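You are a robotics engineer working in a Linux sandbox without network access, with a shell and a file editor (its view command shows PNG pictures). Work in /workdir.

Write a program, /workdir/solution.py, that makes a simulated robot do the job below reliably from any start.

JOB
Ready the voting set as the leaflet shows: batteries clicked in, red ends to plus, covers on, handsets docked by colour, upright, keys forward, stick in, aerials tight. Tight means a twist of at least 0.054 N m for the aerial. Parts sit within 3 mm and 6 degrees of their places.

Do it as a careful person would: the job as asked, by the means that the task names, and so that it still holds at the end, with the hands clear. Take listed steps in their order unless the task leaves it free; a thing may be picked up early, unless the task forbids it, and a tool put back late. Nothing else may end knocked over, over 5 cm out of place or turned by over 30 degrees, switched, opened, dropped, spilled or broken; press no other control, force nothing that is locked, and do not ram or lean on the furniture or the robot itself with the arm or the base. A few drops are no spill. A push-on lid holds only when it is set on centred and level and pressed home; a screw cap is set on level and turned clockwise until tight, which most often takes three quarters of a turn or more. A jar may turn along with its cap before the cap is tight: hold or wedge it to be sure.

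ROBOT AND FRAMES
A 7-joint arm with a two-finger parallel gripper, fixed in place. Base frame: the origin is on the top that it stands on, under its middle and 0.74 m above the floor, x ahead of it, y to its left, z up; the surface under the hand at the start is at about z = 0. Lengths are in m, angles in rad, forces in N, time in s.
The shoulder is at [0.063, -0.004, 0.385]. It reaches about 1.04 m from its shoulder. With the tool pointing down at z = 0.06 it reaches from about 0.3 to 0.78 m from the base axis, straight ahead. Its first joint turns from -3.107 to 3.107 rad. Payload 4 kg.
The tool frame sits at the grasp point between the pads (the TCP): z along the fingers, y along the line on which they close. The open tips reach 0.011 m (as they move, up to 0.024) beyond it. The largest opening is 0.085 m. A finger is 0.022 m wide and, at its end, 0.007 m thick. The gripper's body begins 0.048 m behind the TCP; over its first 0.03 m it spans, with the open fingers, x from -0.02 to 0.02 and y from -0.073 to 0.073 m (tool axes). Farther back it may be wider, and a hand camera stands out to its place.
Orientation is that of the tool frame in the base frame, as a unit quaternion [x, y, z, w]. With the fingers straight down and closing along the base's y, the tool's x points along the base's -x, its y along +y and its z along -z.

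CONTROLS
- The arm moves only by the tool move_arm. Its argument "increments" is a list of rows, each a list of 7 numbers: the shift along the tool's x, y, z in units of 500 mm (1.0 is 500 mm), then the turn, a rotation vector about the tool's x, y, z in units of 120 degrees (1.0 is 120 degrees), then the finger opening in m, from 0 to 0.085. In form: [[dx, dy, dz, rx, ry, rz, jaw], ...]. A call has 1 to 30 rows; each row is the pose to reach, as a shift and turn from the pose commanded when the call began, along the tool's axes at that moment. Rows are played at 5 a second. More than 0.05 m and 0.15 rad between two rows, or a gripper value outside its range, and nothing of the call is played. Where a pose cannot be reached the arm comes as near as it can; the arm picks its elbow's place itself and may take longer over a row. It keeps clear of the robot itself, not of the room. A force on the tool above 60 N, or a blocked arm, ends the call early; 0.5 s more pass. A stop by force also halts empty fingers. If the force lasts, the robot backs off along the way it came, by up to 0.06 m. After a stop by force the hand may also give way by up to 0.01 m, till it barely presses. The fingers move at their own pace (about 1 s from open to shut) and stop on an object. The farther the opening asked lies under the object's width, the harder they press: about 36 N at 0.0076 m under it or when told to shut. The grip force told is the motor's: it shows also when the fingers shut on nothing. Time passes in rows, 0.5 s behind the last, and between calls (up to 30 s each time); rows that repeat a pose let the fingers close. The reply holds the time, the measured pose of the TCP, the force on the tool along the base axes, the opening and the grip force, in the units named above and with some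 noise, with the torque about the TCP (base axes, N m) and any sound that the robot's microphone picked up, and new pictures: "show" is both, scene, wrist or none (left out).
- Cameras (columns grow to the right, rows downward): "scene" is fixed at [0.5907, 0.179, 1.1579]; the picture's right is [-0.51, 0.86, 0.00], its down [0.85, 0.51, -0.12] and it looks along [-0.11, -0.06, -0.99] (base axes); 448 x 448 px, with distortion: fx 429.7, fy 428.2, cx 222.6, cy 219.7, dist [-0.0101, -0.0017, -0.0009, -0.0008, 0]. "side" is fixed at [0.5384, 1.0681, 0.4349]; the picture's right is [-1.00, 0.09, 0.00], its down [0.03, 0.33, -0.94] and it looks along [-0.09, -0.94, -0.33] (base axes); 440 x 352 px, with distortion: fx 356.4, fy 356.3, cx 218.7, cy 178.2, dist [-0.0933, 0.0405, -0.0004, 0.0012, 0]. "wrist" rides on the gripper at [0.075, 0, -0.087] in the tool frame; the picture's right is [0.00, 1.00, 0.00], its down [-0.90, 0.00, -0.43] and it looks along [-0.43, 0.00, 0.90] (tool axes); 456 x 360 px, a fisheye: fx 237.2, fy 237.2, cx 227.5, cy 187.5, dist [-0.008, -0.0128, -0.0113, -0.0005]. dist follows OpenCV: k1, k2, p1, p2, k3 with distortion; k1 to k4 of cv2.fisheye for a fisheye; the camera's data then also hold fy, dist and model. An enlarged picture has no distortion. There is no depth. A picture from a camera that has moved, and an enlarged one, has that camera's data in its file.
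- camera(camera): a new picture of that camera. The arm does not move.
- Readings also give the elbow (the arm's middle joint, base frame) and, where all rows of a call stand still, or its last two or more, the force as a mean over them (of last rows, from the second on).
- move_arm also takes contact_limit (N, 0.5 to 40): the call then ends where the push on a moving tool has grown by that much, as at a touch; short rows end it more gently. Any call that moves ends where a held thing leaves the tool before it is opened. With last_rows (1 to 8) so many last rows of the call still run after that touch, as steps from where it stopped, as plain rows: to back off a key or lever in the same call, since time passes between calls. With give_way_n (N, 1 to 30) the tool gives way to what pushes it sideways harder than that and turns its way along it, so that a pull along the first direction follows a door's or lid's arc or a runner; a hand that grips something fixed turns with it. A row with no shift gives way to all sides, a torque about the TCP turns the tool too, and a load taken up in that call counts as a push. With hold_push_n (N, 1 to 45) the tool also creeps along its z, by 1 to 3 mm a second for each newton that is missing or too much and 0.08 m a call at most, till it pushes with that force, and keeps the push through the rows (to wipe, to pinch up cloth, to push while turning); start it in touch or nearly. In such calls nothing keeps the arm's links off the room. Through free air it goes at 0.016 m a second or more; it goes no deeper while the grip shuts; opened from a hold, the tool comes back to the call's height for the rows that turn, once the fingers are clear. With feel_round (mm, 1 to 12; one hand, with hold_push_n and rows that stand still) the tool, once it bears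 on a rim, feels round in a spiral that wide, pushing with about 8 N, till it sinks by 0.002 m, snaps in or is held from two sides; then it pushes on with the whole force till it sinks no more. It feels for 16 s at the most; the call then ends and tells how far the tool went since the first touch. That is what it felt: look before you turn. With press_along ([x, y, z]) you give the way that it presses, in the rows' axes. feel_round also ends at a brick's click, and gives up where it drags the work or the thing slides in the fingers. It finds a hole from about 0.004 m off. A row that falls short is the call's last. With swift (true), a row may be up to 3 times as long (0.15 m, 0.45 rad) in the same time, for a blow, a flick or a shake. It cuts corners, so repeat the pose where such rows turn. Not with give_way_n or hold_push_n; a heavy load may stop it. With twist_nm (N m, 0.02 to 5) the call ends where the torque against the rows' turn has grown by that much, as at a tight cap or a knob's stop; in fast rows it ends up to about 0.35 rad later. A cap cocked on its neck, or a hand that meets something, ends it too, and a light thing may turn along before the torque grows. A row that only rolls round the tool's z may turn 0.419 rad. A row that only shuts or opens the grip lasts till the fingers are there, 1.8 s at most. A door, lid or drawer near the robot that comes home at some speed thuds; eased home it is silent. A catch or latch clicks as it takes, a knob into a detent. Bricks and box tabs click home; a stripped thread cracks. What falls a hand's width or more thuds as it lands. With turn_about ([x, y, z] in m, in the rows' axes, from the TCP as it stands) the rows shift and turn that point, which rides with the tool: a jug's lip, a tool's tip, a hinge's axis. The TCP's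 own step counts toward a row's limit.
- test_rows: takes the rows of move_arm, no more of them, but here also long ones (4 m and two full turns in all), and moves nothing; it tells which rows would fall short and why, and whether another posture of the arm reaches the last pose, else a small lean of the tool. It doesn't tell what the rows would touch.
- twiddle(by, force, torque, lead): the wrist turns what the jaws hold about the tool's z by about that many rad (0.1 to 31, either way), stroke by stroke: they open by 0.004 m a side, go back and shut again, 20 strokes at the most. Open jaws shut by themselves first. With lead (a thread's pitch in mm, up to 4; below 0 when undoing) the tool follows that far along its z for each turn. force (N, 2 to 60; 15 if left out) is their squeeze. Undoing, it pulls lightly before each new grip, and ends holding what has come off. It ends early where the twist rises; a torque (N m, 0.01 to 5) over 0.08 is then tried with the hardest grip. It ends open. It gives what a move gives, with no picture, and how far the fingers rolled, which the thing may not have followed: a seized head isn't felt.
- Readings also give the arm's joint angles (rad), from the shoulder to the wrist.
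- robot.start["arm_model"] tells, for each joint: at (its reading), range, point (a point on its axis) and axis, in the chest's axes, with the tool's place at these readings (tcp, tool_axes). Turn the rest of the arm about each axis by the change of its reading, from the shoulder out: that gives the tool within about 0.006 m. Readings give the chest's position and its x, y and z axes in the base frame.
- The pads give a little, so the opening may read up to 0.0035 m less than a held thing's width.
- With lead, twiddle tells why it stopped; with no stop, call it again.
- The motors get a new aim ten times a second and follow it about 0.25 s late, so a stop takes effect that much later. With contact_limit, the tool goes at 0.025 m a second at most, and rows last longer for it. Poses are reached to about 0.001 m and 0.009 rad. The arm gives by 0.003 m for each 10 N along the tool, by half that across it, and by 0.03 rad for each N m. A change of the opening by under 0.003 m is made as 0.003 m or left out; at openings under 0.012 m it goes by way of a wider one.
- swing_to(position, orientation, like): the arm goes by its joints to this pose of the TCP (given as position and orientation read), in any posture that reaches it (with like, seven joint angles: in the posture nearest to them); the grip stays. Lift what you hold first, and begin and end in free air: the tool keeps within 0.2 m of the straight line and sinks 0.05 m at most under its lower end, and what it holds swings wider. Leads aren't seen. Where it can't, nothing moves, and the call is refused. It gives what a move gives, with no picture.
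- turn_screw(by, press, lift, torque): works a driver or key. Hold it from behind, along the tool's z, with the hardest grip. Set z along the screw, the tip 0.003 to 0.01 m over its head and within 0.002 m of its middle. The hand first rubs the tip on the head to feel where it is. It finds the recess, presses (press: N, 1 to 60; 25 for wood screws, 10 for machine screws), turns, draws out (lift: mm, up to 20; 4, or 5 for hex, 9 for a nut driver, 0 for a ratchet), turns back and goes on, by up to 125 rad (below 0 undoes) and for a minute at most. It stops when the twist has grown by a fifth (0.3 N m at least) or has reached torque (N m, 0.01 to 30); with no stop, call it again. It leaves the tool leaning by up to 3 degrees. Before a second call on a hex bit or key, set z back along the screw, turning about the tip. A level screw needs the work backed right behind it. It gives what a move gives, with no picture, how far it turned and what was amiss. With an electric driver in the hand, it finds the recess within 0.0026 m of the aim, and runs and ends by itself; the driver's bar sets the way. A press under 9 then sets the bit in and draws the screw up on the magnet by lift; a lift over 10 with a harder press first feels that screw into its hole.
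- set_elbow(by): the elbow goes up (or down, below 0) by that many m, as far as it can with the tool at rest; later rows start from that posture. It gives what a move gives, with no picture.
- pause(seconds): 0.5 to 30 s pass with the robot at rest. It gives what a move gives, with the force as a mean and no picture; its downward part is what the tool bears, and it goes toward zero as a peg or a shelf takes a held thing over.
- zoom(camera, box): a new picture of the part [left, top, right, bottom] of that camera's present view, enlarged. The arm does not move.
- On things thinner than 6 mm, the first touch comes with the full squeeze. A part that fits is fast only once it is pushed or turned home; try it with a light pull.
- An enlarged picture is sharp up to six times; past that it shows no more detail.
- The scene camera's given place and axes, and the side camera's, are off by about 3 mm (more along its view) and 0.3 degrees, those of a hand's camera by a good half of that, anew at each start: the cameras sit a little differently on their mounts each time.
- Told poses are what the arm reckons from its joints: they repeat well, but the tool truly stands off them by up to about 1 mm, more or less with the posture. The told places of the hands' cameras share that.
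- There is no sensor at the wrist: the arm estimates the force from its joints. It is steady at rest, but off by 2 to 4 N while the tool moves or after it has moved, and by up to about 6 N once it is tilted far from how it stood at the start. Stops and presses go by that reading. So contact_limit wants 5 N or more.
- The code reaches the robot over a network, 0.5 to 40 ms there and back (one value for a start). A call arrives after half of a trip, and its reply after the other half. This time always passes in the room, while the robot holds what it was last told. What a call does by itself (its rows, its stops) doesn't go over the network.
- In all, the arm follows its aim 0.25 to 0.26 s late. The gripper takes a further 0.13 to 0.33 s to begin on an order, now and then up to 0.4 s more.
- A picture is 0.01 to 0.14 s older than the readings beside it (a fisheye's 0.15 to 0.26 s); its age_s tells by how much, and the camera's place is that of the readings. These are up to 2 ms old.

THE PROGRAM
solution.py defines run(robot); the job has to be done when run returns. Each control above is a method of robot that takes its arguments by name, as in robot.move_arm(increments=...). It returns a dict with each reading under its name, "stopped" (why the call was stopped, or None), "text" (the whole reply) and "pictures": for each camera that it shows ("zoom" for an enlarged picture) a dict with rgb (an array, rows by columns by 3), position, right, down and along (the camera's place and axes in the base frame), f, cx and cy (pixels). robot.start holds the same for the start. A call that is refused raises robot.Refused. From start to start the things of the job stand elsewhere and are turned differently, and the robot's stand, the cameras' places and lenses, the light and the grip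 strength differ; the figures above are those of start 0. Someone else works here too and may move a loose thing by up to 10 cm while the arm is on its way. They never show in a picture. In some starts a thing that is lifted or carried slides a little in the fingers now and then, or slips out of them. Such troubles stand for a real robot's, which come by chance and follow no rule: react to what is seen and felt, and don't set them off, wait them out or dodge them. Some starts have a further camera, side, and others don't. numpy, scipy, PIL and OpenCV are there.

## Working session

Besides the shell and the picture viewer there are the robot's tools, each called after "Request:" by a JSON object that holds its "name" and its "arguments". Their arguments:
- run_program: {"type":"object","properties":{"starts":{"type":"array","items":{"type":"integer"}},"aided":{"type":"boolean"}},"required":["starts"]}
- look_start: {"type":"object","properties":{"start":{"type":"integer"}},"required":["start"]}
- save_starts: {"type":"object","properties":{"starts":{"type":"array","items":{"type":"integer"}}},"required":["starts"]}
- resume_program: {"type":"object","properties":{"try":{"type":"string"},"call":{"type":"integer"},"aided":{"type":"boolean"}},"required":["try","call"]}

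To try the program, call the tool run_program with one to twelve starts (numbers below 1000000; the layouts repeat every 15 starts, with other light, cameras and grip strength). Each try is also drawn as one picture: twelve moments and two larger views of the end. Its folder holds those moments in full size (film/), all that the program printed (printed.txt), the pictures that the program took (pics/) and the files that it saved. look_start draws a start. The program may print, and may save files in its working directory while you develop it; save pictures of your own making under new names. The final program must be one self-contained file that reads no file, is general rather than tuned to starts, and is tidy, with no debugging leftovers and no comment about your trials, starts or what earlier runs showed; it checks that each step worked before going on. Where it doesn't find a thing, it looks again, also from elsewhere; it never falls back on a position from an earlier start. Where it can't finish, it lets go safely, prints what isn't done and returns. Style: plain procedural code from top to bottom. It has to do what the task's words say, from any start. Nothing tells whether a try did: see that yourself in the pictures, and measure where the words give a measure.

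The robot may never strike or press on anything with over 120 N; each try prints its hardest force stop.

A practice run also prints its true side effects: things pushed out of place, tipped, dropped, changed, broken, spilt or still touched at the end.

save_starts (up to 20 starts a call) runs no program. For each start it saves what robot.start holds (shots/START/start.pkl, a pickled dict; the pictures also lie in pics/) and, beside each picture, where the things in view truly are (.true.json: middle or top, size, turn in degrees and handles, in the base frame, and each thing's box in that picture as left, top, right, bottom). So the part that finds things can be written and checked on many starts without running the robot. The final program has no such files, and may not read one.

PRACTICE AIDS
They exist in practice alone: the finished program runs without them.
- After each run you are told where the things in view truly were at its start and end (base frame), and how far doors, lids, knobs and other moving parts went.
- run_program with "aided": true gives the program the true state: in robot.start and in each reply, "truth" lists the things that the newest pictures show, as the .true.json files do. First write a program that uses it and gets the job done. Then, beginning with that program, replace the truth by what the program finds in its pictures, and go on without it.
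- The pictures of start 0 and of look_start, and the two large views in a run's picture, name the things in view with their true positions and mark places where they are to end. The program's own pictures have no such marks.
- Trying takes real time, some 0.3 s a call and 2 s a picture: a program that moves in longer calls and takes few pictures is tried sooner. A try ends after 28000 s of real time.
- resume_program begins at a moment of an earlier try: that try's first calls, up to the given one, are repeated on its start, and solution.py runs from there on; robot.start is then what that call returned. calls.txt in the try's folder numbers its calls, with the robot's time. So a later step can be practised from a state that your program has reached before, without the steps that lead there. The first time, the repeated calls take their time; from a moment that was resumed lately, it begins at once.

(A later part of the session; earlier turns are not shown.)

```bash
cd /workdir/dev; cat p6_looking.py
```

```text
# ---------------------------------------------------------------- finding things

SURE = {"leaflet": 0.55, "dock": 0.7, "handset": 0.68, "cover": 0.72, "battery": 0.55, "rack": 0.45, "holder": 0.42,
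        "stick": 0.55, "aerial": 0.55}
WIDE_REACHES = (7, 4, 2.5, 2)
CLOSE_REACHES = (20, 12) + WIDE_REACHES


def layers_of(pic, name):
    layers = [(pic, shape_of(name), PAINT.get(world[name]["kind"], world[name]["colour"]))]
    return layers + [(pic, DOCK_MARKS, "bright"), (pic, DOCK_SLOTS, "dark")] if name == "dock" else layers


def robot_shape(q):
    """The outline of the arm in a posture, and of its stand."""
    (tool,), (points,), _ = forward(q[None])
    shape = [(points[[1, 3]], 0.06), (points[[3, 5]], 0.06), (np.array([points[5], apply(tool, -0.1 * Z)]), 0.052)]
    shape += placed(fingers(bot["width"]) + [box(30, 105, -50, 50, -185, -80), box(-70, -30, -20, 20, -130, -80)], tool)
    return shape + [(apply(T, grid((-1, 1), (-1, 1), (-1, 1)) * half), 0.0) for T, half in STAND[:3]]


def scene_picture(raw):
    pic = prepared(raw)
    pic["pose"] = moved(pic["pose"], bot["scene error"])
    hide(pic, robot_shape(bot["joints"]), 2)
    return pic


def hand_picture(raw):
    pic = prepared(raw, bot["gain"], bot["mount error"])
    if raw.get("model") == "fisheye":
        rows, columns = np.indices(pic["seen"].shape)
        pic["seen"] *= np.hypot(columns - pic["cx"], rows - pic["cy"]) < 0.97 * pic["f"]
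    hide(pic, placed(fingers(bot["width"]), bot["tool"]), 4)
    return pic


def wide_view():
    rest()
    return hand_picture(bot["robot"].camera(camera="wrist")["pictures"]["wrist"])


def close_up(points):
    """An enlarged picture of these points from the hand's camera."""
    rest()
    view = dict(bot["robot"].start["pictures"]["wrist"], pose=bot["tool"] @ CAMERA_MOUNT)
    uv = project(view, points)
    middle, half = (uv.min(0) + uv.max(0)) / 2, np.clip(np.ptp(uv, axis=0).max() / 2 + 14, 30, 150)
    size = np.array(view["rgb"].shape[1::-1])
    middle = np.clip(middle, half, size - half)
    frame = [int(v) for v in (*(middle - half), *(middle + half))]
    return hand_picture(bot["robot"].zoom(camera="wrist", box=frame)["pictures"]["zoom"])


def from_above(pics):
    """Joins pictures taken from one point into an evenly lit view of the table from straight above."""
    eye, pitch = pics[0]["pose"][:3, 3], 0.0015
    xs, ys = np.meshgrid(np.arange(-0.3, 1.1, pitch), np.arange(0.8, -0.8, -pitch))
    ground = np.dstack([xs, ys, np.zeros_like(xs)])
    total, cover, seen = 0, 0, 0
    for pic in pics:
        uv = project(pic, ground)
        total = total + sample(pic["rgb"].astype(np.float32), uv)
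        cover = cover + sample(np.ones_like(pic["seen"]), uv)
        seen = seen + sample(pic["seen"], uv)
    rgb = total / np.maximum(cover, 0.01)[..., None]
    view = dict(position=eye, right=X, down=-Y, along=-Z, f=eye[2] / pitch, rgb=rgb,
                cx=(eye[0] + 0.3) / pitch, cy=(0.8 - eye[1]) / pitch)
    gain = white_balance(rgb * (seen > 0.99)[..., None])
    wood = presence(prepared(view, gain), "table") * (seen > 0.99)
    light, weight = (cv2.GaussianBlur(cv2.resize(m, None, fx=0.1, fy=0.1, interpolation=cv2.INTER_AREA), (0, 0), 3)
                     for m in (rgb * np.float32(gain) * wood[..., None], wood))
    light = cv2.resize((light + 0.01 * WOOD) / (weight[..., None] + 0.01), rgb.shape[1::-1])
    pic = prepared(view, gain * WOOD / light)
    pic["seen"] = (seen > 0.99).astype(np.float32)
    pic["table"] = np.zeros_like(pic["seen"])
    wood = cv2.morphologyEx((wood > 0.5).astype(np.uint8), cv2.MORPH_OPEN, disc(4))
    count, labels, stats, _ = cv2.connectedComponentsWithStats(wood)
    if count > 1:
        large = 1 + np.flatnonzero(stats[1:, 4] > 0.1 * stats[1:, 4].max())
        cv2.fillConvexPoly(pic["table"], cv2.convexHull(cv2.findNonZero(np.isin(labels, large).astype(np.uint8))), 1)
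    return pic


def spots_on(pic, mask, step):
    """Points of the table's plane, a step apart, that a mask of the picture covers."""
    spots = grid(np.arange(-0.25, 1.05, step), np.arange(-0.75, 0.75, step), (0,))
    return spots[sample(mask, project(pic, spots)) > 0.5]


def spots_round(T, floor, radius, step):
    span = np.arange(-radius, radius + 1e-6, step)
    return grid(span + T[0, 3], span + T[1, 3], (floor,))


def in_front(pic, name):
    return np.min(apply(inverse(pic["pose"]), body_of(name)[0][0])[:, 2]) > 0.01


def shade(pic, name):
    """A copy of the picture without what stands in front of a thing or could be taken for it."""
    pic, thing = dict(pic), world[name]
    eye, spread = pic["pose"][:3, 3], np.linspace(-1, 1, 5)
    targets = apply(thing["pose"], grid(spread, spread, (-1, 1)) * HALF[thing["kind"]])
    rays = (eye + np.linspace(0.2, 0.96, 30)[:, None, None] * (targets - eye)).reshape(1, -1, 3)
    for other, near in world.items():
        if other in (name, thing["on"], "leaflet") or near["pose"] is None or near["on"] in names("handset"):
            continue
        if not in_front(pic, other):
            continue
        if (other == bot["holds"] or near["on"] == name or near["colour"] == thing["colour"] and other != "dock"
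                or distance(rays, 0.002, [(near["pose"], HALF[near["kind"]])])[0] < 0):
            hide(pic, body_of(other), 3)
    return pic


def find(pic, name, spots, reaches=(4, 2.5, 2), leniency=1.0):
    """Where, among the spots, the picture shows a thing resting as it last did; None if nowhere."""
    thing = world[name]
    kind = thing["kind"]
    T, score = search(pic, kind, thing["colour"], attitude(thing["last"]), spots)
    if score < SURE[kind] * leniency:
        return None
    if kind == "leaflet":
        return fit(layers_of(pic, name), T, (0.02, 0.02, 0, 0, 0, 0.1), reaches=(16, 10, 6, 3))[0]
    T = fit(layers_of(pic, name)[:1], T, (0.005, 0.005, 0, 0, 0, 0.1), reaches=reaches)[0]
    twin = pose(turn(Z, np.pi)[:3, :3] @ T[:3, :3], T[:3, 3])
    if thing["last"] is None:
        return max(T, twin, key=lambda D: stripes(pic, D).max(1).sum()) if kind == "dock" else T
    return T if kind == "battery" else min(T, twin, key=lambda option: gap(option, thing["last"])[1])


def stripes(pic, dock):
    """How much of each colour (rows) shows on the stripe before each slot (columns)."""
    points = np.array([apply(dock, grid(np.arange(-18, 19, 6) + x, (-46, -42), (22,)) * MM) for x in SLOTS])
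    return np.array([level_of(pic, presence(pic, colour), points)[0] for colour in COLOURS])


def first_sight(pic, name, T):
    """Notes what a thing that is seen for the first time tells: the colours of the slots, the holder's load."""
    world[name]["pose"] = T
    if name == "dock":
        levels = stripes(pic, T)
        order = max(itertools.permutations(range(3)), key=lambda order: levels[range(3), order].sum())
        bot["slots"] = {colour: SLOTS[k] * MM for colour, k in zip(COLOURS, order)}
    if name == "holder":
        for kind, seats in POCKETS.items():
            for load, seat in zip(names(kind), seats):
                put(load, T @ seat, "holder")


def spot(whole, wanted):
    """Looks for the wanted things in a view from above, first where they were; returns those that it does not show."""
    pic, missing = dict(whole), list(wanted)

    def settle_on(name, T):
        put(name, T)
        missing.remove(name)
        for member in family(name):
            hide(pic, body_of(member))

    for name, thing in world.items():
        if thing["pose"] is not None and not any(name in family(other) for other in wanted):
            hide(pic, body_of(name))
    for name in wanted:
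        thing, last, step = world[name], world[name]["last"], search_step(world[name]["kind"])
        if last is not None and not thing["unsure"] and not thing["odd"]:
            T = find(pic, name, spots_round(last, 0, step, step), leniency=0.6)
            if T is not None:
                settle_on(name, last if gap(T, last)[0] < 0.006 and gap(T, last)[1] < 0.15 else T)
    for name in missing:
        forget(name)
    for name in list(missing):
        thing = world[name]
        if thing["last"] is None or thing["kind"] not in RESTS:
            T = find(pic, name, spots_on(pic, pic["table"], search_step(thing["kind"])))
            if T is not None and thing["last"] is None:
                first_sight(pic, name, T)
        else:
            T = find_fallen(whole, name)
        if T is not None:
            settle_on(name, T)
    return missing


def park(points):
    """Lifts the arm to where it hides the fewest of these points from the scene camera."""
    view = prepared(bot["robot"].start["pictures"]["scene"])
    uv = project(view, points)
    goals = [flat(0.06, 0, 0, a) @ hand_down((0.32, 0, 0.45), 0) for a in np.arange(-120, 61, 15) * DEG]
    q, cost = postures(goals)
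    cost += [np.mean(sample(draw(view, robot_shape(posture)), uv)) * 100 for posture in q]
    k = np.argmin(cost + 1.5 * np.abs(q[:, 0] - bot["joints"][0]))
    travel(goals[k], q[k])
    rest()


def scene_view():
    rows, columns = bot["robot"].start["pictures"]["scene"]["rgb"].shape[:2]
    tiles = [[x, y, x + columns // 2 + 4, y + rows // 2 + 4] for x in (0, columns // 2 - 4) for y in (0, rows // 2 - 4)]
    replies = [bot["robot"].zoom(camera="scene", box=tile) for tile in tiles]
    return from_above([scene_picture(reply["pictures"]["zoom"]) for reply in replies])


def scan():
    """Looks for all that stands on its own: with the scene camera and the arm aside, then from the hand."""
    wanted = [name for name, thing in world.items() if thing["on"] is None and name != bot["holds"]
              and (thing["last"] is not None or thing["kind"] not in ("stick", "aerial"))
              and (name != "leaflet" or thing["pose"] is None)]
    unseen = bot["table"]
    for _ in range(2):
        park(unseen)
        pic = scene_view()
        inner = spots_on(pic, cv2.erode(pic["table"], disc(50)), 0.02)
        bot["table"] = np.unique(np.vstack([bot["table"], inner]), axis=0)
        unseen = np.vstack([bot["table"][:1], spots_on(pic, pic["table"] * (1 - pic["seen"]), 0.02)])
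        wanted = spot(pic, wanted)
        if not wanted:
            break
    last = next((world[name]["last"] for name in wanted if world[name]["last"] is not None), bot["tool"])
    views = [flat(0.06, 0, 0, a) @ hand_down((r, 0, 0.26), 0, pitch)
             for a in np.arange(-100, 101, 40) * DEG for r, pitch in ((0.34, 0), (0.66, 25 * DEG))]
    views = [hand_down((*last[:2, 3], 0.24), a * 120 * DEG) for a in range(3)] + views
    for view in sorted(views, key=lambda T: gap(T, last)[0]) if wanted else ():
        (q,), (cost,) = passable([[view, view]], hand_balls(0.085) + [0, 0, 0, 0.03], obstacles())
        if wanted and cost < np.inf and np.linalg.norm(bot["table"][:, :2] - view[:2, 3], axis=1).min() < 0.1:
            travel(view, q)
            wanted = spot(from_above([wide_view()]), wanted)


def survey():
    """Finds the things and examines those that have fallen; looks again for any that is not where it seemed."""
    for _ in range(3):
        scan()
        doubtful = [name for name, thing in world.items() if thing["unsure"] and thing["pose"] is not None]
        for name in doubtful:
            examine(name)
        if all(world[name]["pose"] is not None for name in doubtful):
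            return


def look_around():
    """Checks that the things near the hand are where they were, and follows any that has been moved."""
    wide = wide_view()
    for name, thing in world.items():
        if thing["pose"] is None or thing["on"] or thing["odd"] or name in (bot["holds"], "leaflet"):
            continue
        T, kind = thing["pose"], thing["kind"]
        if distance(bot["tool"][None, None, :3, 3], 0, [(T, HALF[kind])])[0] > 0.2:
            continue
        pic, floor, how, step = shade(wide, name), extent(name)[0], attitude(T), search_step(kind)
        top = grid(np.linspace(-0.8, 0.8, 5), (-0.6, 0, 0.6), (0.5,)) * (np.abs(how[:3, :3]) @ HALF[kind])
        bare, seen = level_of(pic, presence(pic, "table"), apply(T @ inverse(how), top))
        if seen < 0.25:
            continue
        near, share = fit(layers_of(pic, name)[:1], T, (0.003, 0.003, 0, 0, 0, 0.03), reaches=WIDE_REACHES)
        if share > 0.65 and bare < 0.5 or kind in ("rack", "holder"):
            if share > 0.65 and seen > 0.95:
                put(name, near)
            continue
        found = find(pic, name, spots_round(T, floor, 3 * step, step), WIDE_REACHES)
        if found is None and bare > 0.5:
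            found = find(pic, name, spots_round(T, 0, 0.12, step), WIDE_REACHES)
            if found is None:
                lost(name, "is no longer where it was")
        if found is not None and (bare > 0.5 or fit(layers_of(pic, name)[:1], found, [0] * 6, reaches=(2,))[1] > share):
            put(name, found)


def top_mark(pic, name, T):
    """How clearly a handset in this pose shows the marks of its top: keys, cover seams, red ends or plus signs."""
    def levels(colour, xs, ys, z):
        points = np.array([apply(T, grid((x,), ys, (z,)) * MM) for x in xs])
        found, seen = level_of(pic, likeness(pic, colour), points)
        return found if seen.min() > 0.3 else found * np.nan

    filled = [world[other]["seat"][1, 3] / MM for other in family(name) if world[other]["kind"] == "battery"]
    eye = unit(apply(inverse(T), pic["pose"][:3, 3]))
    if -0.5 < eye[2] < 0.7:
        return np.nan
    if eye[2] < 0:
        return sum(levels("dark", xs, (-19, 19), -11.5).max() for xs in ((-30, -29), (54, 55)))
    if model_of(name) == "handset":
        return sum(levels("dark", x + np.arange(-1, 1.1, 0.2), range(-20, 21, 2), 11.5).max() for x in (-30.2, 36.2))
    if filled:
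        return levels("red", (21, 23), [y + side for y in filled for side in (-2, 0, 2)], 6.5).max()
    if eye[2] < 0.83:
        return np.nan
    xs = np.arange(11.3, 17.4, 0.4)
    arms = [(0, (-11.4, -6.4, 6.4, 11.4)), (-2.6, (-8.9, 8.9)), (2.6, (-8.9, 8.9))]
    return np.min([levels("pale", xs + x, ys, -6.5) for x, ys in arms], 0).max()


def close_reaches(pic, T):
    return np.geomspace(np.clip(0.003 * pic["f"] / gap(pic["pose"], T)[0], 12, 35), 2, 7)


def on_bay(pic, name, T):
    """A handset's pose refined on the dark floor and the print of its empty cells, where they show."""
    eye, pic = apply(inverse(T), pic["pose"][:3, 3]) / MM, dict(pic)
    batteries = [other for other in family(name) if world[other]["kind"] == "battery"]
    if model_of(name) != "open handset" or len(batteries) == 2 or eye[2] < 0.6 * np.linalg.norm(eye):
        return T
    for other in batteries:
        hide(pic, placed(SHAPES["battery"], T @ world[other]["seat"]), 6)
    rim = eye[:2] + (np.array([(-23, -17), (29, 17)]) - eye[:2]) * (eye[2] + 6.5) / (eye[2] - 4)
    (x0, y0), (x1, y1) = np.clip(rim, (-22, -16), (28, 16))
    layers = [(pic, [box(x0, x1, y0, y1, -6.5, -6.5)], "dark"), (pic, CELL_PRINT, "bright")]
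    fitted, share = fit(layers, T, (0.002, 0.0005, 0, 0, 0, 0.005), T, close_reaches(pic, T))
    return fitted if share > 0.5 else T


def on_stud(pic, T, near):
    """The dock's pose T, or its last one, shifted onto the stud near a point; T itself if no stud shows there."""
    dock = world["dock"]["pose"] if T is None else T
    for stud, pin in zip(STUDS, STUD_PINS):
        if np.linalg.norm((apply(dock, stud) - near)[:2]) < 0.02:
            slack = (0.003, 0.003, 0, 0, 0, 0)
            fitted, share = fit([(pic, [pin], "brass")], dock, slack, reaches=close_reaches(pic, dock))
            return fitted if share > 0.4 else T
    return T


def right_way_round(pic, name, T):
    """A handset's pose, turned end for end if its marks say so."""
    thing, twin = world[name], T @ turn(Z, np.pi)
    lead = top_mark(pic, name, T) - top_mark(pic, name, twin)
    needed = 0.3 if thing["top known"] else 0.15 if model_of(name) == "open handset" else 0.05
    thing["top known"] |= abs(lead) > needed
    return fit(layers_of(pic, name), twin, (0.002, 0.002, 0.0003, 0, 0, 0.02))[0] if lead < -needed else T


def best_fit(pic, name, slack, steps=(0, -4, 4)):
    """The best of the fits to a picture, begun so many mm beside a thing's pose; None if none is good."""
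    best, needed = None, 0.35
    for v in sorted(grid(steps, steps, (0,)) * MM, key=np.linalg.norm):
        start = moved(world[name]["pose"], v)
        T, share = fit(layers_of(pic, name), start, slack, reaches=close_reaches(pic, start))
        if share > needed:
            best, needed = T, share + 0.06
        needed = max(needed, 0.55)
        if needed > 0.9:
            break
    return best


def locate(name, near=None):
    """Measures a resting thing, or the part of it near a point, in an enlarged picture."""
    thing = world[name]
    if thing["pose"] is None:
        trouble(f"the {name} has not been found")
    T, half = thing["pose"], HALF[thing["kind"]]
    points = apply(T, grid((-1, 1), (-1, 1), (-1, 1)) * (half + 0.003))
    if near is not None:
        points = apply(T, np.clip(apply(inverse(T), near) + grid((-0.07, 0.07), (-0.07, 0.07), (0,)), -half, half))
    pic = shade(close_up(points), name)
    lean = 0.02 * (thing["kind"] == "aerial" and stands(name))
    T = best_fit(pic, name, (0.004, 0.004, 0.0006, lean, lean, 0.05))
    if name == "dock":
        T = on_stud(pic, T, near)
    if T is None:
        lost(name, "does not show clearly")
    if thing["kind"] == "handset":
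        T = on_bay(pic, name, right_way_round(pic, name, T))
    put(name, T, thing["on"])


def regard():
    """Measures how the held thing sits between the pads, in which it can slide and pivot; tells whether it shows.

    The stick is too small to tell its distance by, so it is taken to have slid down rather than sideways.
    """
    name, tool = bot["holds"], bot["tool"]
    pic = shade(close_up(np.vstack([part for part, _ in body_of(name)])), name)
    layers, reaches = layers_of(pic, name), close_reaches(pic, world[name]["pose"])
    T, best = fit(layers, world[name]["pose"], (0.001, 0.0003, 0.002, 0.004, 0.02, 0.004), tool, reaches)
    for x, z, pitch in sorted(grid((0, -4, 4, -9, 9), (0, 5), (0, -12, 12)), key=np.linalg.norm):
        if best < (0.5 if pitch else 0.85):
            start = tool @ shift(x * MM, 0, z * MM + 0.015) @ turn(Y, pitch * DEG) @ shift(z=-0.015) @ bot["held"]
            other, share = fit(layers, start, (0.004, 0.0003, 0.002, 0.004, 0.12, 0.004), tool, reaches)
            if share > max(0.7, best + 0.12):
                T, best = other, share
    if name == "stick":
        sight, sideways = world[name]["pose"][:3, 3] - pic["pose"][:3, 3], np.array([1, 1, 0.06])
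        T = moved(T, -sight * ((T - world[name]["pose"])[:3, 3] * sideways @ sight) / (sight * sideways @ sight))
    if best > 0.3:
        bot["held"] = inverse(tool) @ T
        put(name, T)
    return best > 0.3


def calibrate():
    """Over bare table, takes the hand camera's colour cast and, from the finger pads, its true seat."""
    spots = free_spots("stick")
    if not spots:
        trouble("there is no free place on the table")
    travel(hand_down(spots[0] + 0.15 * Z, np.arctan2(spots[0][1], spots[0][0] - 0.06)))
    set_jaw(0.085)
    bot["gain"] = white_balance(wide_view()["rgb"])
    pads, eye = [pad(bot["width"], 1), pad(bot["width"], -1)], CAMERA_MOUNT[:3, 3]
    pic = close_up(apply(bot["tool"], np.vstack([points for points, _ in pads])))
    pic.update(pose=CAMERA_MOUNT, seen=np.ones_like(pic["seen"]))
    hide(pic, finger_backs(bot["width"]), 4)
    T, share = fit([(pic, placed(pads, shift(*-eye)), "dark")], shift(*eye), [0.003] * 3 + [0.005] * 3,
                   reaches=CLOSE_REACHES)
    if share > 0.4:
        bot["mount error"] = inverse(CAMERA_MOUNT) @ inverse(T @ shift(*-eye)) @ CAMERA_MOUNT


def align_scene():
    """Takes the scene camera's error from where the hand's camera finds the dock."""
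    before = world["dock"]["pose"]
    views = [before @ hand_down((0, 0, 0.25), a * 90 * DEG, 15 * DEG) for a in range(4)]
    q, cost = passable([[view, view] for view in views], hand_balls(0.085) + [0, 0, 0, 0.01], obstacles())
    for k in np.argsort(cost)[:np.sum(cost < np.inf)]:
        travel(views[k], q[k])
        T = best_fit(wide_view(), "dock", (0.01, 0.01, 0, 0, 0, 0.03), (0, -8, 8))
        if T is not None and gap(T, before)[0] < 0.025:
            bot["scene error"] = T[:3, 3] - before[:3, 3]
            for name, thing in world.items():
                if thing["on"] is None and thing["pose"] is not None:
                    put(name, moved(thing["pose"], bot["scene error"]))
            return
```

```bash
cd /workdir/dev; cat p5_plans.py p6b_fallen.py
```

```text
# ---------------------------------------------------------------- keeping track

def add(name, kind, colour=None):
    """Enters a thing. It is "home" once fitted, "unsure" till it is looked for, "odd" if not flat on the table."""
    world[name] = {"kind": kind, "colour": colour, "pose": None, "last": None, "on": None, "home": False,
                   "unsure": False, "odd": False, "top known": False, "balked": 0, "blanks": []}


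def put(name, T, on=None):
    """Records where a thing is and what carries it; what it carries itself goes along."""
    world[name].update(pose=T, last=T, on=on, seat=inverse(world[on]["pose"]) @ T if on else None)
    if not world[name]["unsure"]:
        world[name]["trusted"] = T
    for other, thing in world.items():
        if thing["on"] == name:
            put(other, T @ thing["seat"], name)


def forget(name):
    for member in family(name):
        world[member]["pose"] = None


def family(name):
    return [name] + [member for other in world if name and world[other]["on"] == name for member in family(other)]


def names(kind):
    return [name for name, thing in world.items() if thing["kind"] == kind]


def model_of(name):
    thing = world[name]
    is_open = thing["kind"] == "handset" and not world[f"{thing['colour']} cover"]["home"]
    return "open handset" if is_open else thing["kind"]


def shape_of(name):
    return SHAPES[model_of(name)]


def body_of(name):
    return placed(shape_of(name), world[name]["pose"])


def extent(name):
    """The heights of a thing's lowest and highest point."""
    T = world[name]["pose"]
    half = np.abs(T[2, :3]) @ HALF[world[name]["kind"]]
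    return T[2, 3] - half, T[2, 3] + half


def stands(name):
    return abs(world[name]["pose"][2, np.argmax(HALF[world[name]["kind"]])]) > 0.9


# ---------------------------------------------------------------- choosing grasps and places

GRIP_DEPTHS = {"handset": (0.025, 0.014), "cover": (0.02,), "stick": (0.022, 0.015), "aerial": (0.028,),
               "battery": (0.02,)}


def grasps(name):
    """Ways to take a thing as it rests, each with the tool's pose, the width gripped and a cost."""
    T, kind = levelled(world[name]["pose"]), world[name]["kind"]
    tilt = world[name]["pose"] @ inverse(T)
    half, up = HALF[kind], np.argmax(np.abs(T[2, :3]))
    bottom, top = T[2, 3] - half[up], T[2, 3] + half[up]
    sides = [(np.arctan2(T[1, k], T[0, k]), 2 * half[k], half[3 - up - k]) for k in range(3) if k != up]
    if kind == "aerial" and stands(name):
        sides = [(sides[0][0] + a * DEG, 0.014, 0) for a in range(0, 180, 15)]
    found = []
    for (across, width, length), side in itertools.product(sides, (90 * DEG, -90 * DEG)):
        if width > 0.07:
            continue
        spare = length - 0.016
        offsets = (0, spare, -spare) if spare > 0.005 else (0,)
        if model_of(name) == "open handset" and up == 1:
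            offsets = offsets[1:]
        pitches = np.array((0, 15, -15, 30, -30, 45, -45, 57, -57)) * DEG
        for offset, pitch, depth in itertools.product(offsets, pitches, GRIP_DEPTHS[kind]):
            anchor = apply(flat(*T[:2, 3], top - depth + 0.008, across + side), (offset, 0, 0))
            gripped = 0.011 if kind == "aerial" and apply(inverse(T), anchor)[2] > 0.015 else width
            tool = hand_down(anchor, across + side, pitch) @ shift(z=0.008 - tip_reach(gripped))
            pads = np.vstack([pad(gripped + spread, k)[0] for spread in (0, 0.016) for k in (1, -1)])
            tool[2, 3] += max(0, bottom + (0.0043 if top - bottom > 0.012 else 0.003)
                              - apply(tool, pad(gripped, 1)[0])[:, 2].min())
            tool = tilt @ tool
            tool[2, 3] += max(0, 0.002 - apply(tool, pads)[:, 2].min())
            cost = np.arccos(min(1, -tool[2, 2])) + 0.3 * bool(offset) + 0.6 * (depth < GRIP_DEPTHS[kind][0])
            cost += 0.6 * (kind == "battery" and width > 0.02) + 0.2 * (width > 0.06)
            cost += 1.5 * (kind == "stick") * np.arccos(np.clip(-tool[:3, 2] @ T[:3, 2], 0, 1))
            if tool[2, 2] < -0.45:
                found.append(dict(tool=tool, width=gripped, pitch=pitch, offset=offset, cost=cost))
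    return found


def passable(paths, balls, boxes):
    """For rows of tool poses to be passed in a straight line: the posture at the first, and a cost."""
    paths = np.array(paths)
    steps = np.concatenate([paths[:, :-1] * (1 - t) + paths[:, 1:] * t for t in np.linspace(0, 1, 4)], 1)
    free = room(steps, balls, boxes).reshape(len(paths), -1).min(1)
    large = balls[balls[:, 3] > 0.01]
    free = np.minimum(free, height(steps, large).reshape(len(paths), -1).min(1) - 0.003)
    first, cost = np.zeros((len(paths), 7)), np.where(free > 0.0015, 100 * np.maximum(0.008 - free, 0), np.inf)
    i = np.flatnonzero(cost < np.inf)
    if len(i):
        first[i], effort = postures(paths[i, 0])
        q = first[i]
        for k in range(paths.shape[1]):
            q, reached = solve(paths[i, k], q)
            effort = np.where(reached & (arm_room(q, boxes) > 0.005), np.maximum(effort, strain(q)), np.inf)
        cost[i] += effort
    return first, cost


def way_out(name, grasp, boxes):
    """Shifts that lift a gripped thing clear: straight up, or first out from under the robot's stand."""
    back = -unit(grasp["tool"][:3, 2] * [1, 1, 0]) * (grasp["pitch"] != 0)
    hand, load = hand_balls(grasp["width"]), thing_balls(world[name]["kind"], grasp["held"])
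    around = STAND if world[name]["odd"] else obstacles(family(name) + [world[name]["on"]])
    for way in [[0.06 * Z]] + [[z * Z, z * Z + 0.06 * back, 0.06 * Z + 0.08 * back] for z in (0.03, 0.012)]:
        stops = [moved(grasp["tool"], v) for v in way]
        tools = [between(a, b, t) for a, b in zip([grasp["tool"]] + stops, stops) for t in (0.34, 0.67, 1)]
        if room(tools, hand, boxes).min() > 0.001 and room(tools[1:], load, around).min() > 0.002:
            if solve(stops[-1:], grasp["q"][None])[1][0]:
                return way
    return None


def open_grasps(name, options, boxes):
    """Those of the grasps that the arm can get to and lift the thing from, the easiest first."""
    thing, found = world[name], []
    core = [(thing["pose"], HALF[thing["kind"]] - 0.004)]
    if thing["odd"]:
        boxes = [(moved(T, -0.003 * Z), half) for T, half in boxes]
    for width in {option["width"] for option in options}:
        batch = [option for option in options if option["width"] == width]
        paths = [[option["tool"] @ shift(z=-0.055), option["tool"]] for option in batch]
        openings = (width + 0.016, width + 0.008)
        firsts, costs = zip(*[passable(paths, hand_balls(opening), boxes + core) for opening in openings])
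        costs = np.array(costs) + [[0], [0.4]]
        for i, (option, k) in enumerate(zip(batch, costs.argmin(0))):
            if costs[k, i] < np.inf:
                cost = option["cost"] + costs[k, i] + 0.1 * np.abs(firsts[k][i] - bot["joints"]).max()
                cost += sum(np.all(np.less(gap(option["tool"], miss), (0.008, 0.2))) for miss in bot["misses"])
                found.append(dict(option, opening=openings[k], hover=paths[i][0], q=firsts[k][i], cost=cost,
                                  held=inverse(option["tool"]) @ thing["pose"]))
    found = [dict(grasp, way=way_out(name, grasp, boxes)) for grasp in sorted(found, key=lambda g: g["cost"])[:40]]
    return [grasp for grasp in found if grasp["way"]]


def best_pair(options, goals, boxes, rise):
    """The cheapest of the grasps together with one of the goals (pose, cost) that it can bring the thing to."""
    best = None
    for width in {option["width"] for option in options}:
        pairs = [(option, goal, extra) for option in options if option["width"] == width for goal, extra in goals]
        tools = [goal @ inverse(option["held"]) for option, goal, _ in pairs]
        pairs = [(*pair, tool) for pair, tool in zip(pairs, tools) if tool[2, 2] < -0.45]
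        if not pairs:
            continue
        paths = [[moved(tool, rise * Z), tool] for *_, tool in pairs]
        first, cost = passable(paths, hand_balls(width + 0.008), boxes)
        for (option, goal, extra, tool), q, c in zip(pairs, first, cost):
            c += option["cost"] + extra + 0.08 * np.abs(q - option["q"]).max()
            if c < (best["total"] if best else np.inf):
                best = dict(option, goal=goal, goal_q=q, total=c)
    return best


def free_spots(name):
    """Places on the table with room round them for a thing, the handiest first."""
    radius = HALF[world[name]["kind"]].max()
    spots = bot["table"]
    reach = np.linalg.norm(spots[:, :2] - bot["points"][1, :2], axis=1)
    spots, reach = spots[(reach > 0.32) & (reach < 0.66)], reach[(reach > 0.32) & (reach < 0.66)]
    free = distance(spots[:, None] + np.outer((0.005, 0.07), Z), radius, obstacles(family(name)) + bot["bumps"])
    loose = [thing["pose"][:3, 3] for other, thing in world.items() if other == name
             or thing["kind"] in RESTS and thing["pose"] is not None and thing["on"] is None]
    cost = 40 * np.maximum(0.06 - free, 0) + 8 * np.maximum(np.abs(reach - 0.48) - 0.08, 0)
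    cost += 6 * np.maximum(0.08 - inland(spots), 0) + np.linalg.norm(spots - world[name]["pose"][:3, 3], axis=1)
    cost += 2 * np.linalg.norm(spots[:, None] - loose, axis=2).mean(1)
    chosen = []
    for place in spots[np.argsort(cost)[:200]][free[np.argsort(cost)[:200]] > 0.015]:
        if all(np.linalg.norm(place - other) > 0.06 for other in chosen):
            chosen.append(place)
    return chosen[:8]


def can_rest(kind, held, rests):
    """Whether a thing held like this can be set down in one of these attitudes, with the hand above the table."""
    tools = np.array([resting(kind, how, 0, 0, 0, 0) @ inverse(held) for how in rests])
    balls = hand_balls(0.04)
    return np.any((tools[:, 2, 2] < -0.45) & (height(tools, balls[balls[:, 3] > 0.01]) > 0.0045))


def plan_aside(name, options, rests, next_grip=None):
    """A grasp and a free place at which to set the thing down in one of the given attitudes, handy for a next grip."""
    kind, boxes = world[name]["kind"], obstacles(family(name))
    options = [option for option in options if can_rest(kind, option["held"], rests)][:10]
    for place in free_spots(name) if options else ():
        goals = [resting(kind, how, *place, yaw * DEG) for how in rests for yaw in range(0, 360, 30)]
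        costs = np.zeros(len(goals))
        if next_grip is not None:
            paths = [[goal @ inverse(next_grip) @ shift(z=z) for z in (-0.055, 0)] for goal in goals]
            costs = 2 * passable(paths, hand_balls(0.066), boxes)[1]
        plan = best_pair(options, list(zip(goals, costs)), boxes, 0.06)
        if plan:
            return plan
    return None


def attitude(T):
    """How a thing in this pose rests, apart from its place and heading."""
    if T is None:
        return LEVEL
    k = np.argmax(np.abs(T[2, :3]))
    up, ahead = np.eye(3)[k] * np.sign(T[2, k]), np.eye(3)[(k + 1) % 3]
    return pose(np.array([ahead, np.cross(up, ahead), up]))


# ---------------------------------------------------------------- finding what has fallen

def relief(skip):
    """A map of the heights of the things that have been found, a millimetre to the pixel."""
    heights = np.zeros((1600, 1400), np.float32)
    for name, thing in world.items():
        if thing["pose"] is None or name == "leaflet" or name in skip:
            continue
        parts = sorted(body_of(name), key=lambda part: part[0][:, 2].max())
        if thing["pose"][2, 2] > 0.9:
            parts += placed(HOLLOWS.get(model_of(name), []), thing["pose"])
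        layer = np.zeros_like(heights)
        for points, r in parts:
            rim = np.vstack([points[:, :2] + r * d for d in grid((-1, 1), (-1, 1), (0,))[:, :2] * 0.7])
            cv2.fillConvexPoly(layer, cv2.convexHull(np.round(rim / MM + (300, 800)).astype(np.int32)),
                               float(points[:, 2].max() + r))
        heights = np.maximum(heights, cv2.erode(layer, disc(2)) if name == "dock" else layer)
    return heights


def under(heights, points):
    """The heights of a relief under these points."""
    columns = np.clip(points[..., 0] / MM + 300.5, 0, 1399).astype(int)
    return heights[np.clip(points[..., 1] / MM + 800.5, 0, 1599).astype(int), columns]


def skin(name, dice, count=1200):
    """Points strewn over a thing's surface, their normals, and for each colour how much each point should show it."""
    kind, colour = world[name]["kind"], world[name]["colour"]
    triangles, normals = [], []
    for points, r in SHAPES[kind] + [PLUG] * (kind == "stick"):
        hull = ConvexHull(points + r * np.sign(points - points.mean(0)) * 0.7)
        triangles.append(hull.points[hull.simplices])
        normals.append(hull.equations[:, :3])
    triangles, normals = np.vstack(triangles), np.vstack(normals)
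    areas = np.linalg.norm(np.cross(*(triangles[:, 1:] - triangles[:, :1]).transpose(1, 0, 2)), axis=1)
    k = dice.choice(len(areas), count, p=areas / areas.sum())
    points = np.einsum("ni,nij->nj", dice.dirichlet((1, 1, 1), count), triangles[k])
    x, y, z = points.T / MM
    paint = {colour: np.ones(count)}
    if kind == "battery":
        paint = {"yellow": 1.0 * (x < 13), "red": 1.0 * (x >= 13)}
    elif kind == "stick":
        paint[colour][z < -12] = 0
    elif kind == "handset":
        inlay = (z < -10.5) & (np.abs(x - 12.5) < 42) & (np.abs(y) < 20)
        if model_of(name) == "open handset":
            inlay |= (z > 10.5) & (np.abs(x - 3) < 27) & (np.abs(y) < 17)
            points[(z > 2) & (np.abs(x - 3) < 33), 2] = 0.002
        paint = {colour: np.where(inlay, -0.35, 1), "table": -0.45 * inlay}
    return points, normals[k], paint


def look_alikes(pic, colour):
    """A map of where known things may show this colour."""
    known = np.zeros(pic["seen"].shape, np.uint8)
    for name, thing in world.items():
        if thing["pose"] is None or not in_front(pic, name):
            continue
        alike = thing["colour"] in (colour, "print", {"red": "yellow", "orange": "tan"}.get(colour))
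        mask = draw(pic, body_of(name) if alike else [], 2)
        if thing["kind"] == "handset" and apply(inverse(thing["pose"]), pic["pose"][:3, 3])[2] < 0:
            mask |= draw(pic, placed([KEYS], thing["pose"]), 2)
        elif model_of(name) == "open handset" and colour in COLOURS:
            mask &= 1 - draw(pic, placed(CELLS, thing["pose"]))
        elif name == "dock":
            mask &= 1 - draw(pic, placed(DOCK_TOP, thing["pose"]))
            mask |= draw(pic, placed(DOCK_MARKS + DOCK_SLOTS, thing["pose"]), 2)
        known |= mask
    return known.astype(np.float32)


def evidence(pic, colour):
    """A map: 1 where a picture shows a colour that no known thing accounts for, -1 where it does not show it."""
    shown = 2 * presence(pic, colour) - 1
    if colour == "blue":
        shown = np.maximum(shown, 1.5 * within(likeness(pic, colour), 0.28, 9, 0.08) * (pic["hsv"][..., 2] > 80) - 1)
    if colour == "dark" and world["dock"]["pose"] is not None and in_front(pic, "dock"):
        value = pic["hsv"][..., 2]
        top = draw(pic, placed(DOCK_TOP, world["dock"]["pose"])) * presence(pic, colour) * pic["seen"] > 0.9
        if top.any():
            shown[top] = 2 * within(value[top] / np.median(value[top]), -9, 0.72, 0.2) - 1
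    return np.minimum(shown, 1 - look_alikes(pic, colour)) * pic["seen"]


def suit(views, heights, model, R, xy):
    """Lets a thing, turned by R, sink onto the relief at xy.

    Returns its height, how much of it the views bear out, and how much of it they should show.
    """
    points, normals, paint = model
    P = points @ R.transpose(0, 2, 1) + np.pad(xy, ((0, 0), (0, 1)))[:, None]
    z = (under(heights, P) - P[..., 2]).max(1)
    P[..., 2] += z[:, None]
    support, area = 0, 0
    for pic, maps in views:
        toward = pic["pose"][:3, 3] - P
        depth = np.linalg.norm(toward, axis=2)
        toward /= depth[..., None]
        facing = np.sum(normals @ R.transpose(0, 2, 1) * toward, 2)
        weight = np.maximum(facing, 0) * (np.median(depth[:, 0]) / depth) ** 2
        for step in (0.005, 0.015, 0.04, 0.08):
            on_ray = P + step * toward
            weight *= under(heights, on_ray) < on_ray[..., 2] + 0.003
        uv = project(pic, P)
        support += sum(np.mean(sample(maps[colour], uv) * weight * share, 1) for colour, share in paint.items())
        area += np.mean(weight, 1)
    return z, 4 * support / len(views), 4 * area / len(views)


def open_ground(spots):
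    """Which of the spots lie on the table, and neither in the robot's foot nor under the leaflet."""
    free = (np.linalg.norm(spots[:, :2], axis=1) > 0.13) & (inland(spots) > -0.06)
    if world["leaflet"]["pose"] is not None:
        x, y, _ = apply(inverse(world["leaflet"]["pose"]), spots).T
        free &= y < np.where(np.abs(x) < 0.22, 0.02, 0.18)
    return free


def fallen_pose(pics, name, spots):
    """The pose, near one of the spots and resting on whatever is there, that suits the pictures; None if none does."""
    forget(name)
    last = world[name]["last"]
    higher = [other for other, thing in world.items() if thing["pose"] is not None and (thing["odd"] or thing["unsure"])
              and thing["pose"][2, 3] > last[2, 3] + 0.006]
    pics = [dict(pic) for pic in pics]
    for pic, other in itertools.product(pics, higher):
        hide(pic, body_of(other), 1)
    half, dice, heights = HALF[world[name]["kind"]], np.random.default_rng(0), relief(higher)
    points, normals, paint = skin(name, dice)
    sharp = [{colour: evidence(pic, colour) for colour in paint} for pic in pics]
    spots = spots[open_ground(spots)]
    spots = spots + np.outer(under(heights, spots) + 0.008, Z)
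    cloud = spots[:, None] + grid((-1, 0, 1), (-1, 0, 1), (0,)) * 0.4 * np.median(half)
    hint = sum(np.maximum(sample(maps[world[name]["colour"]], project(pic, cloud)), 0).mean(1)
               for pic, maps in zip(pics, sharp)) ** 3
    if np.sum(hint) < 0.01:
        return None
    xy = spots[dice.choice(len(spots), 4000, p=hint / hint.sum()), :2]
    R = (Rotation.from_rotvec(np.outer(dice.uniform(0, 2 * np.pi, 4000), Z)).as_matrix()
         @ np.array(FACES)[dice.integers(6, size=4000), :3, :3])
    flips = np.array([turn(axis, np.pi)[:3, :3] for axis in (X, Y, Z)])
    brood = 1
    for spread, kept in zip(np.geomspace(0.008, 0.0004, 28), np.geomspace(200, 6, 28).astype(int)):
        count = min(len(points), 60 + 100000 // len(R))
        views = [(pic, {colour: cv2.GaussianBlur(m, (0, 0), min(8, 0.3 + 0.3 * spread * pic["f"] / pic["pose"][2, 3]))
                        for colour, m in maps.items()}) for pic, maps in zip(pics, sharp)]
        model = points[:count], normals[:count], {colour: share[:count] for colour, share in paint.items()}
        z, support, area = suit(views, heights, model, R, xy)
        aloft = z - half[np.abs(R[:, 2]).argmax(1)] - under(heights, xy)
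        score = support - 4 * np.maximum(aloft, 0) - 0.3 * np.linalg.norm(xy - last[:2, 3], axis=1)
        score += 0.005 * np.sum(R * last[:3, :3], (1, 2))
        best = score.reshape(-1, brood).argmax(1) + np.arange(0, len(R), brood)
        best = best[np.argsort(-score[best])[:kept]]
        T, sure = pose(R[best[0]], (*xy[best[0]], z[best[0]])), support[best[0]] > 0.06 + 0.3 * area[best[0]]
        brood = 10
        R, xy = np.repeat(R[best], brood, 0), np.repeat(xy[best], brood, 0)
        R[1::brood] = [levelled(pose(option))[:3, :3] for option in R[1::brood]]
        R[2::brood] = R[2::brood] @ flips[dice.integers(3, size=kept)]
        strays = dice.normal(0, spread, (len(R), 5)) * (np.arange(len(R)) % brood > 2)[:, None]
        strays[:, 2:4] *= dice.integers(2, size=(len(R), 1))
        R, xy = Rotation.from_rotvec(strays[:, 2:] / half.max()).as_matrix() @ R, xy + 0.7 * strays[:, :2]
    return T if sure else None


def find_fallen(pic, name):
    """Where a view from above shows a thing lying anyhow, searching outward from its last place; None if nowhere."""
    thing, pic = world[name], dict(pic)
    hide(pic, [part for blank in thing["blanks"] for part in placed(shape_of(name), blank)], 4)
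    spots = spots_on(pic, pic["table"] * pic["seen"], 0.005)
    for radius in (0.3, np.inf):
        T = fallen_pose([pic], name, spots[np.linalg.norm(spots[:, :2] - thing["last"][:2, 3], axis=1) < radius])
        if T is not None:
            thing["unsure"] = True
            return T
    thing["blanks"].clear()
    return None


def examine(name):
    """Measures a thing that may lie anyhow, and what it lies on, in pictures from two sides."""
    thing = world[name]
    before, half = thing["pose"], HALF[thing["kind"]]
    centre = before[:3, 3]
    options = grid(range(0, 360, 45), (0, -20, 25, 50), (0, 0.07))
    views = np.array([hand_down(centre, a * DEG, pitch * DEG) @ shift(z=-0.06 - half.max() - back)
                      for a, pitch, back in options])
    sights = (views @ CAMERA_MOUNT)[:, :3, 3] - centre
    q, cost = passable([[view, view] for view in views], hand_balls(0.085) + [0, 0, 0, 0.012], obstacles())
    cost += np.abs(options) @ (0, 0.01, 6)
    cost += 2 * (distance(centre + sights[:, None] * np.linspace(0.08, 0.8, 20)[:, None], 0, obstacles([name])) < 0)
    sights /= np.linalg.norm(sights, axis=1, keepdims=True)
    cost -= 2 * np.abs(sights @ before[:3, 2]) * (thing["kind"] == "handset")
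    pics = []
    while len(pics) < 2 and cost.min() < np.inf:
        k = np.argmin(cost + 0.1 * np.abs(q - bot["joints"]).max(1))
        if clear_way(bot["joints"], q[k]) is None:
            cost[k] = np.inf
            continue
        travel(views[k], q[k])
        set_jaw(0.085)
        pics.append(close_up(centre + grid((-1, 1), (-1, 1), (-0.3, 0.3)) * (half.max() + 0.03)))
        cost += 12 * np.maximum(sights @ sights[k] - 0.75, 0)
    for other, near in world.items():
        if near["pose"] is not None and not (near["on"] or near["odd"] or near["unsure"] or other == "leaflet"):
            if distance(centre[None, None], half.max(), [(near["pose"], HALF[near["kind"]])])[0] < 0.01:
                for pic in pics:
                    T = best_fit(shade(pic, other), other, (0.003, 0.003, 0, 0, 0, 0.03))
                    put(other, near["pose"] if T is None else T)
    T = fallen_pose(pics, name, spots_round(before, 0, 0.035, 0.005))
    if T is None:
        thing["blanks"].append(before)
    else:
        T = unrolled(thing["kind"], sharpened(pics, name, T))
        if thing["kind"] == "handset":
            T = min(T, T @ turn(Z, np.pi), key=lambda option: gap(option, thing["trusted"])[1])
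            thing["top known"] &= T[2, 0] > 0.9 and thing["trusted"][2, 0] > 0.4
        rest_height = np.abs(levelled(T)[2, :3]) @ half
        thing.update(unsure=False, odd=gap(T, levelled(T))[1] > 0.14 or T[2, 3] > rest_height + 0.0035)
        put(name, T if thing["odd"] else pose(levelled(T)[:3, :3], (*T[:2, 3], rest_height)))
        for seat in POCKETS.get(thing["kind"], ()) if world["holder"]["pose"] is not None else ():
            home = world["holder"]["pose"] @ seat
            if np.linalg.norm((T - home)[:2, 3]) < 0.005 and abs(T[2, 2]) > 0.97:
                put(name, flat(*T[:2, 3], home[2, 3], yaw_of(T)), "holder")
                thing["odd"] = False


def sharpened(pics, name, T):
    """A rough pose fitted to the edges in the pictures, and turned over as a cover's hollow or a stick's plug says."""
    thing = world[name]
    pics = [dict(pic, seen=pic["seen"] * (1 - look_alikes(pic, thing["colour"]))) for pic in pics]
    fitted, share = fit([layer for pic in pics for layer in layers_of(pic, name)], T, [0.003] * 3 + [0.1] * 3,
                        reaches=(14, 10, 7, 5, 4, 3, 2))
    T = fitted if share > 0.55 else T
    if thing["kind"] == "cover":
        eyes = np.array([unit(apply(inverse(T), pic["pose"][:3, 3])) for pic in pics])
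        k = np.argmax(np.abs(eyes[:, 2]))
        side = np.sign(eyes[k, 2])
        rim, middle = (level_of(pics[k], likeness(pics[k], "bright"), apply(T, rectangle(x, y, side * 0.0055)))[0]
                       for x, y in ((0.028, 0.02), (0.01, 0.008)))
        if (rim - middle < -0.1) == (side > 0):
            T = T @ turn(X, np.pi)
    if thing["kind"] == "aerial" and T[2, 2] < -0.75:
        T = T @ turn(X, np.pi)
    if thing["kind"] == "stick" and abs(T[2, 2]) < 0.75:
        T = max(T, T @ shift(z=0.0113) @ turn(X, np.pi), key=lambda option: sum(plug_mark(pic, option) for pic in pics))
    return T


def plug_mark(pic, T):
    """How much the place of a lying stick's plug differs in colour from what lies on either side of it."""
    across = unit(np.cross(T[:3, 2], pic["pose"][:3, 3] - T[:3, 3]))
    line = apply(T, grid((0,), (0,), np.linspace(-0.021, -0.016, 5)))
    left, middle, right = (sample(np.log(pic["image"] + 5), project(pic, line + side * across)).mean(0)
                           for side in (-0.011, 0, 0.011))
    return min(np.linalg.norm(middle - left), np.linalg.norm(middle - right))


def unrolled(kind, T):
    """The pose with a lying battery or aerial rolled so that its y axis is level."""
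    k = np.argmax(HALF[kind])
    if kind not in ("battery", "aerial") or abs(T[2, k]) > 0.75:
        return T
    axis, across = T[:3, k], unit(np.cross(Z, T[:3, k]))
    axes = [axis, across, np.cross(axis, across)] if k == 0 else [np.cross(across, axis), across, axis]
    return pose(np.array(axes).T, T[:3, 3])
```

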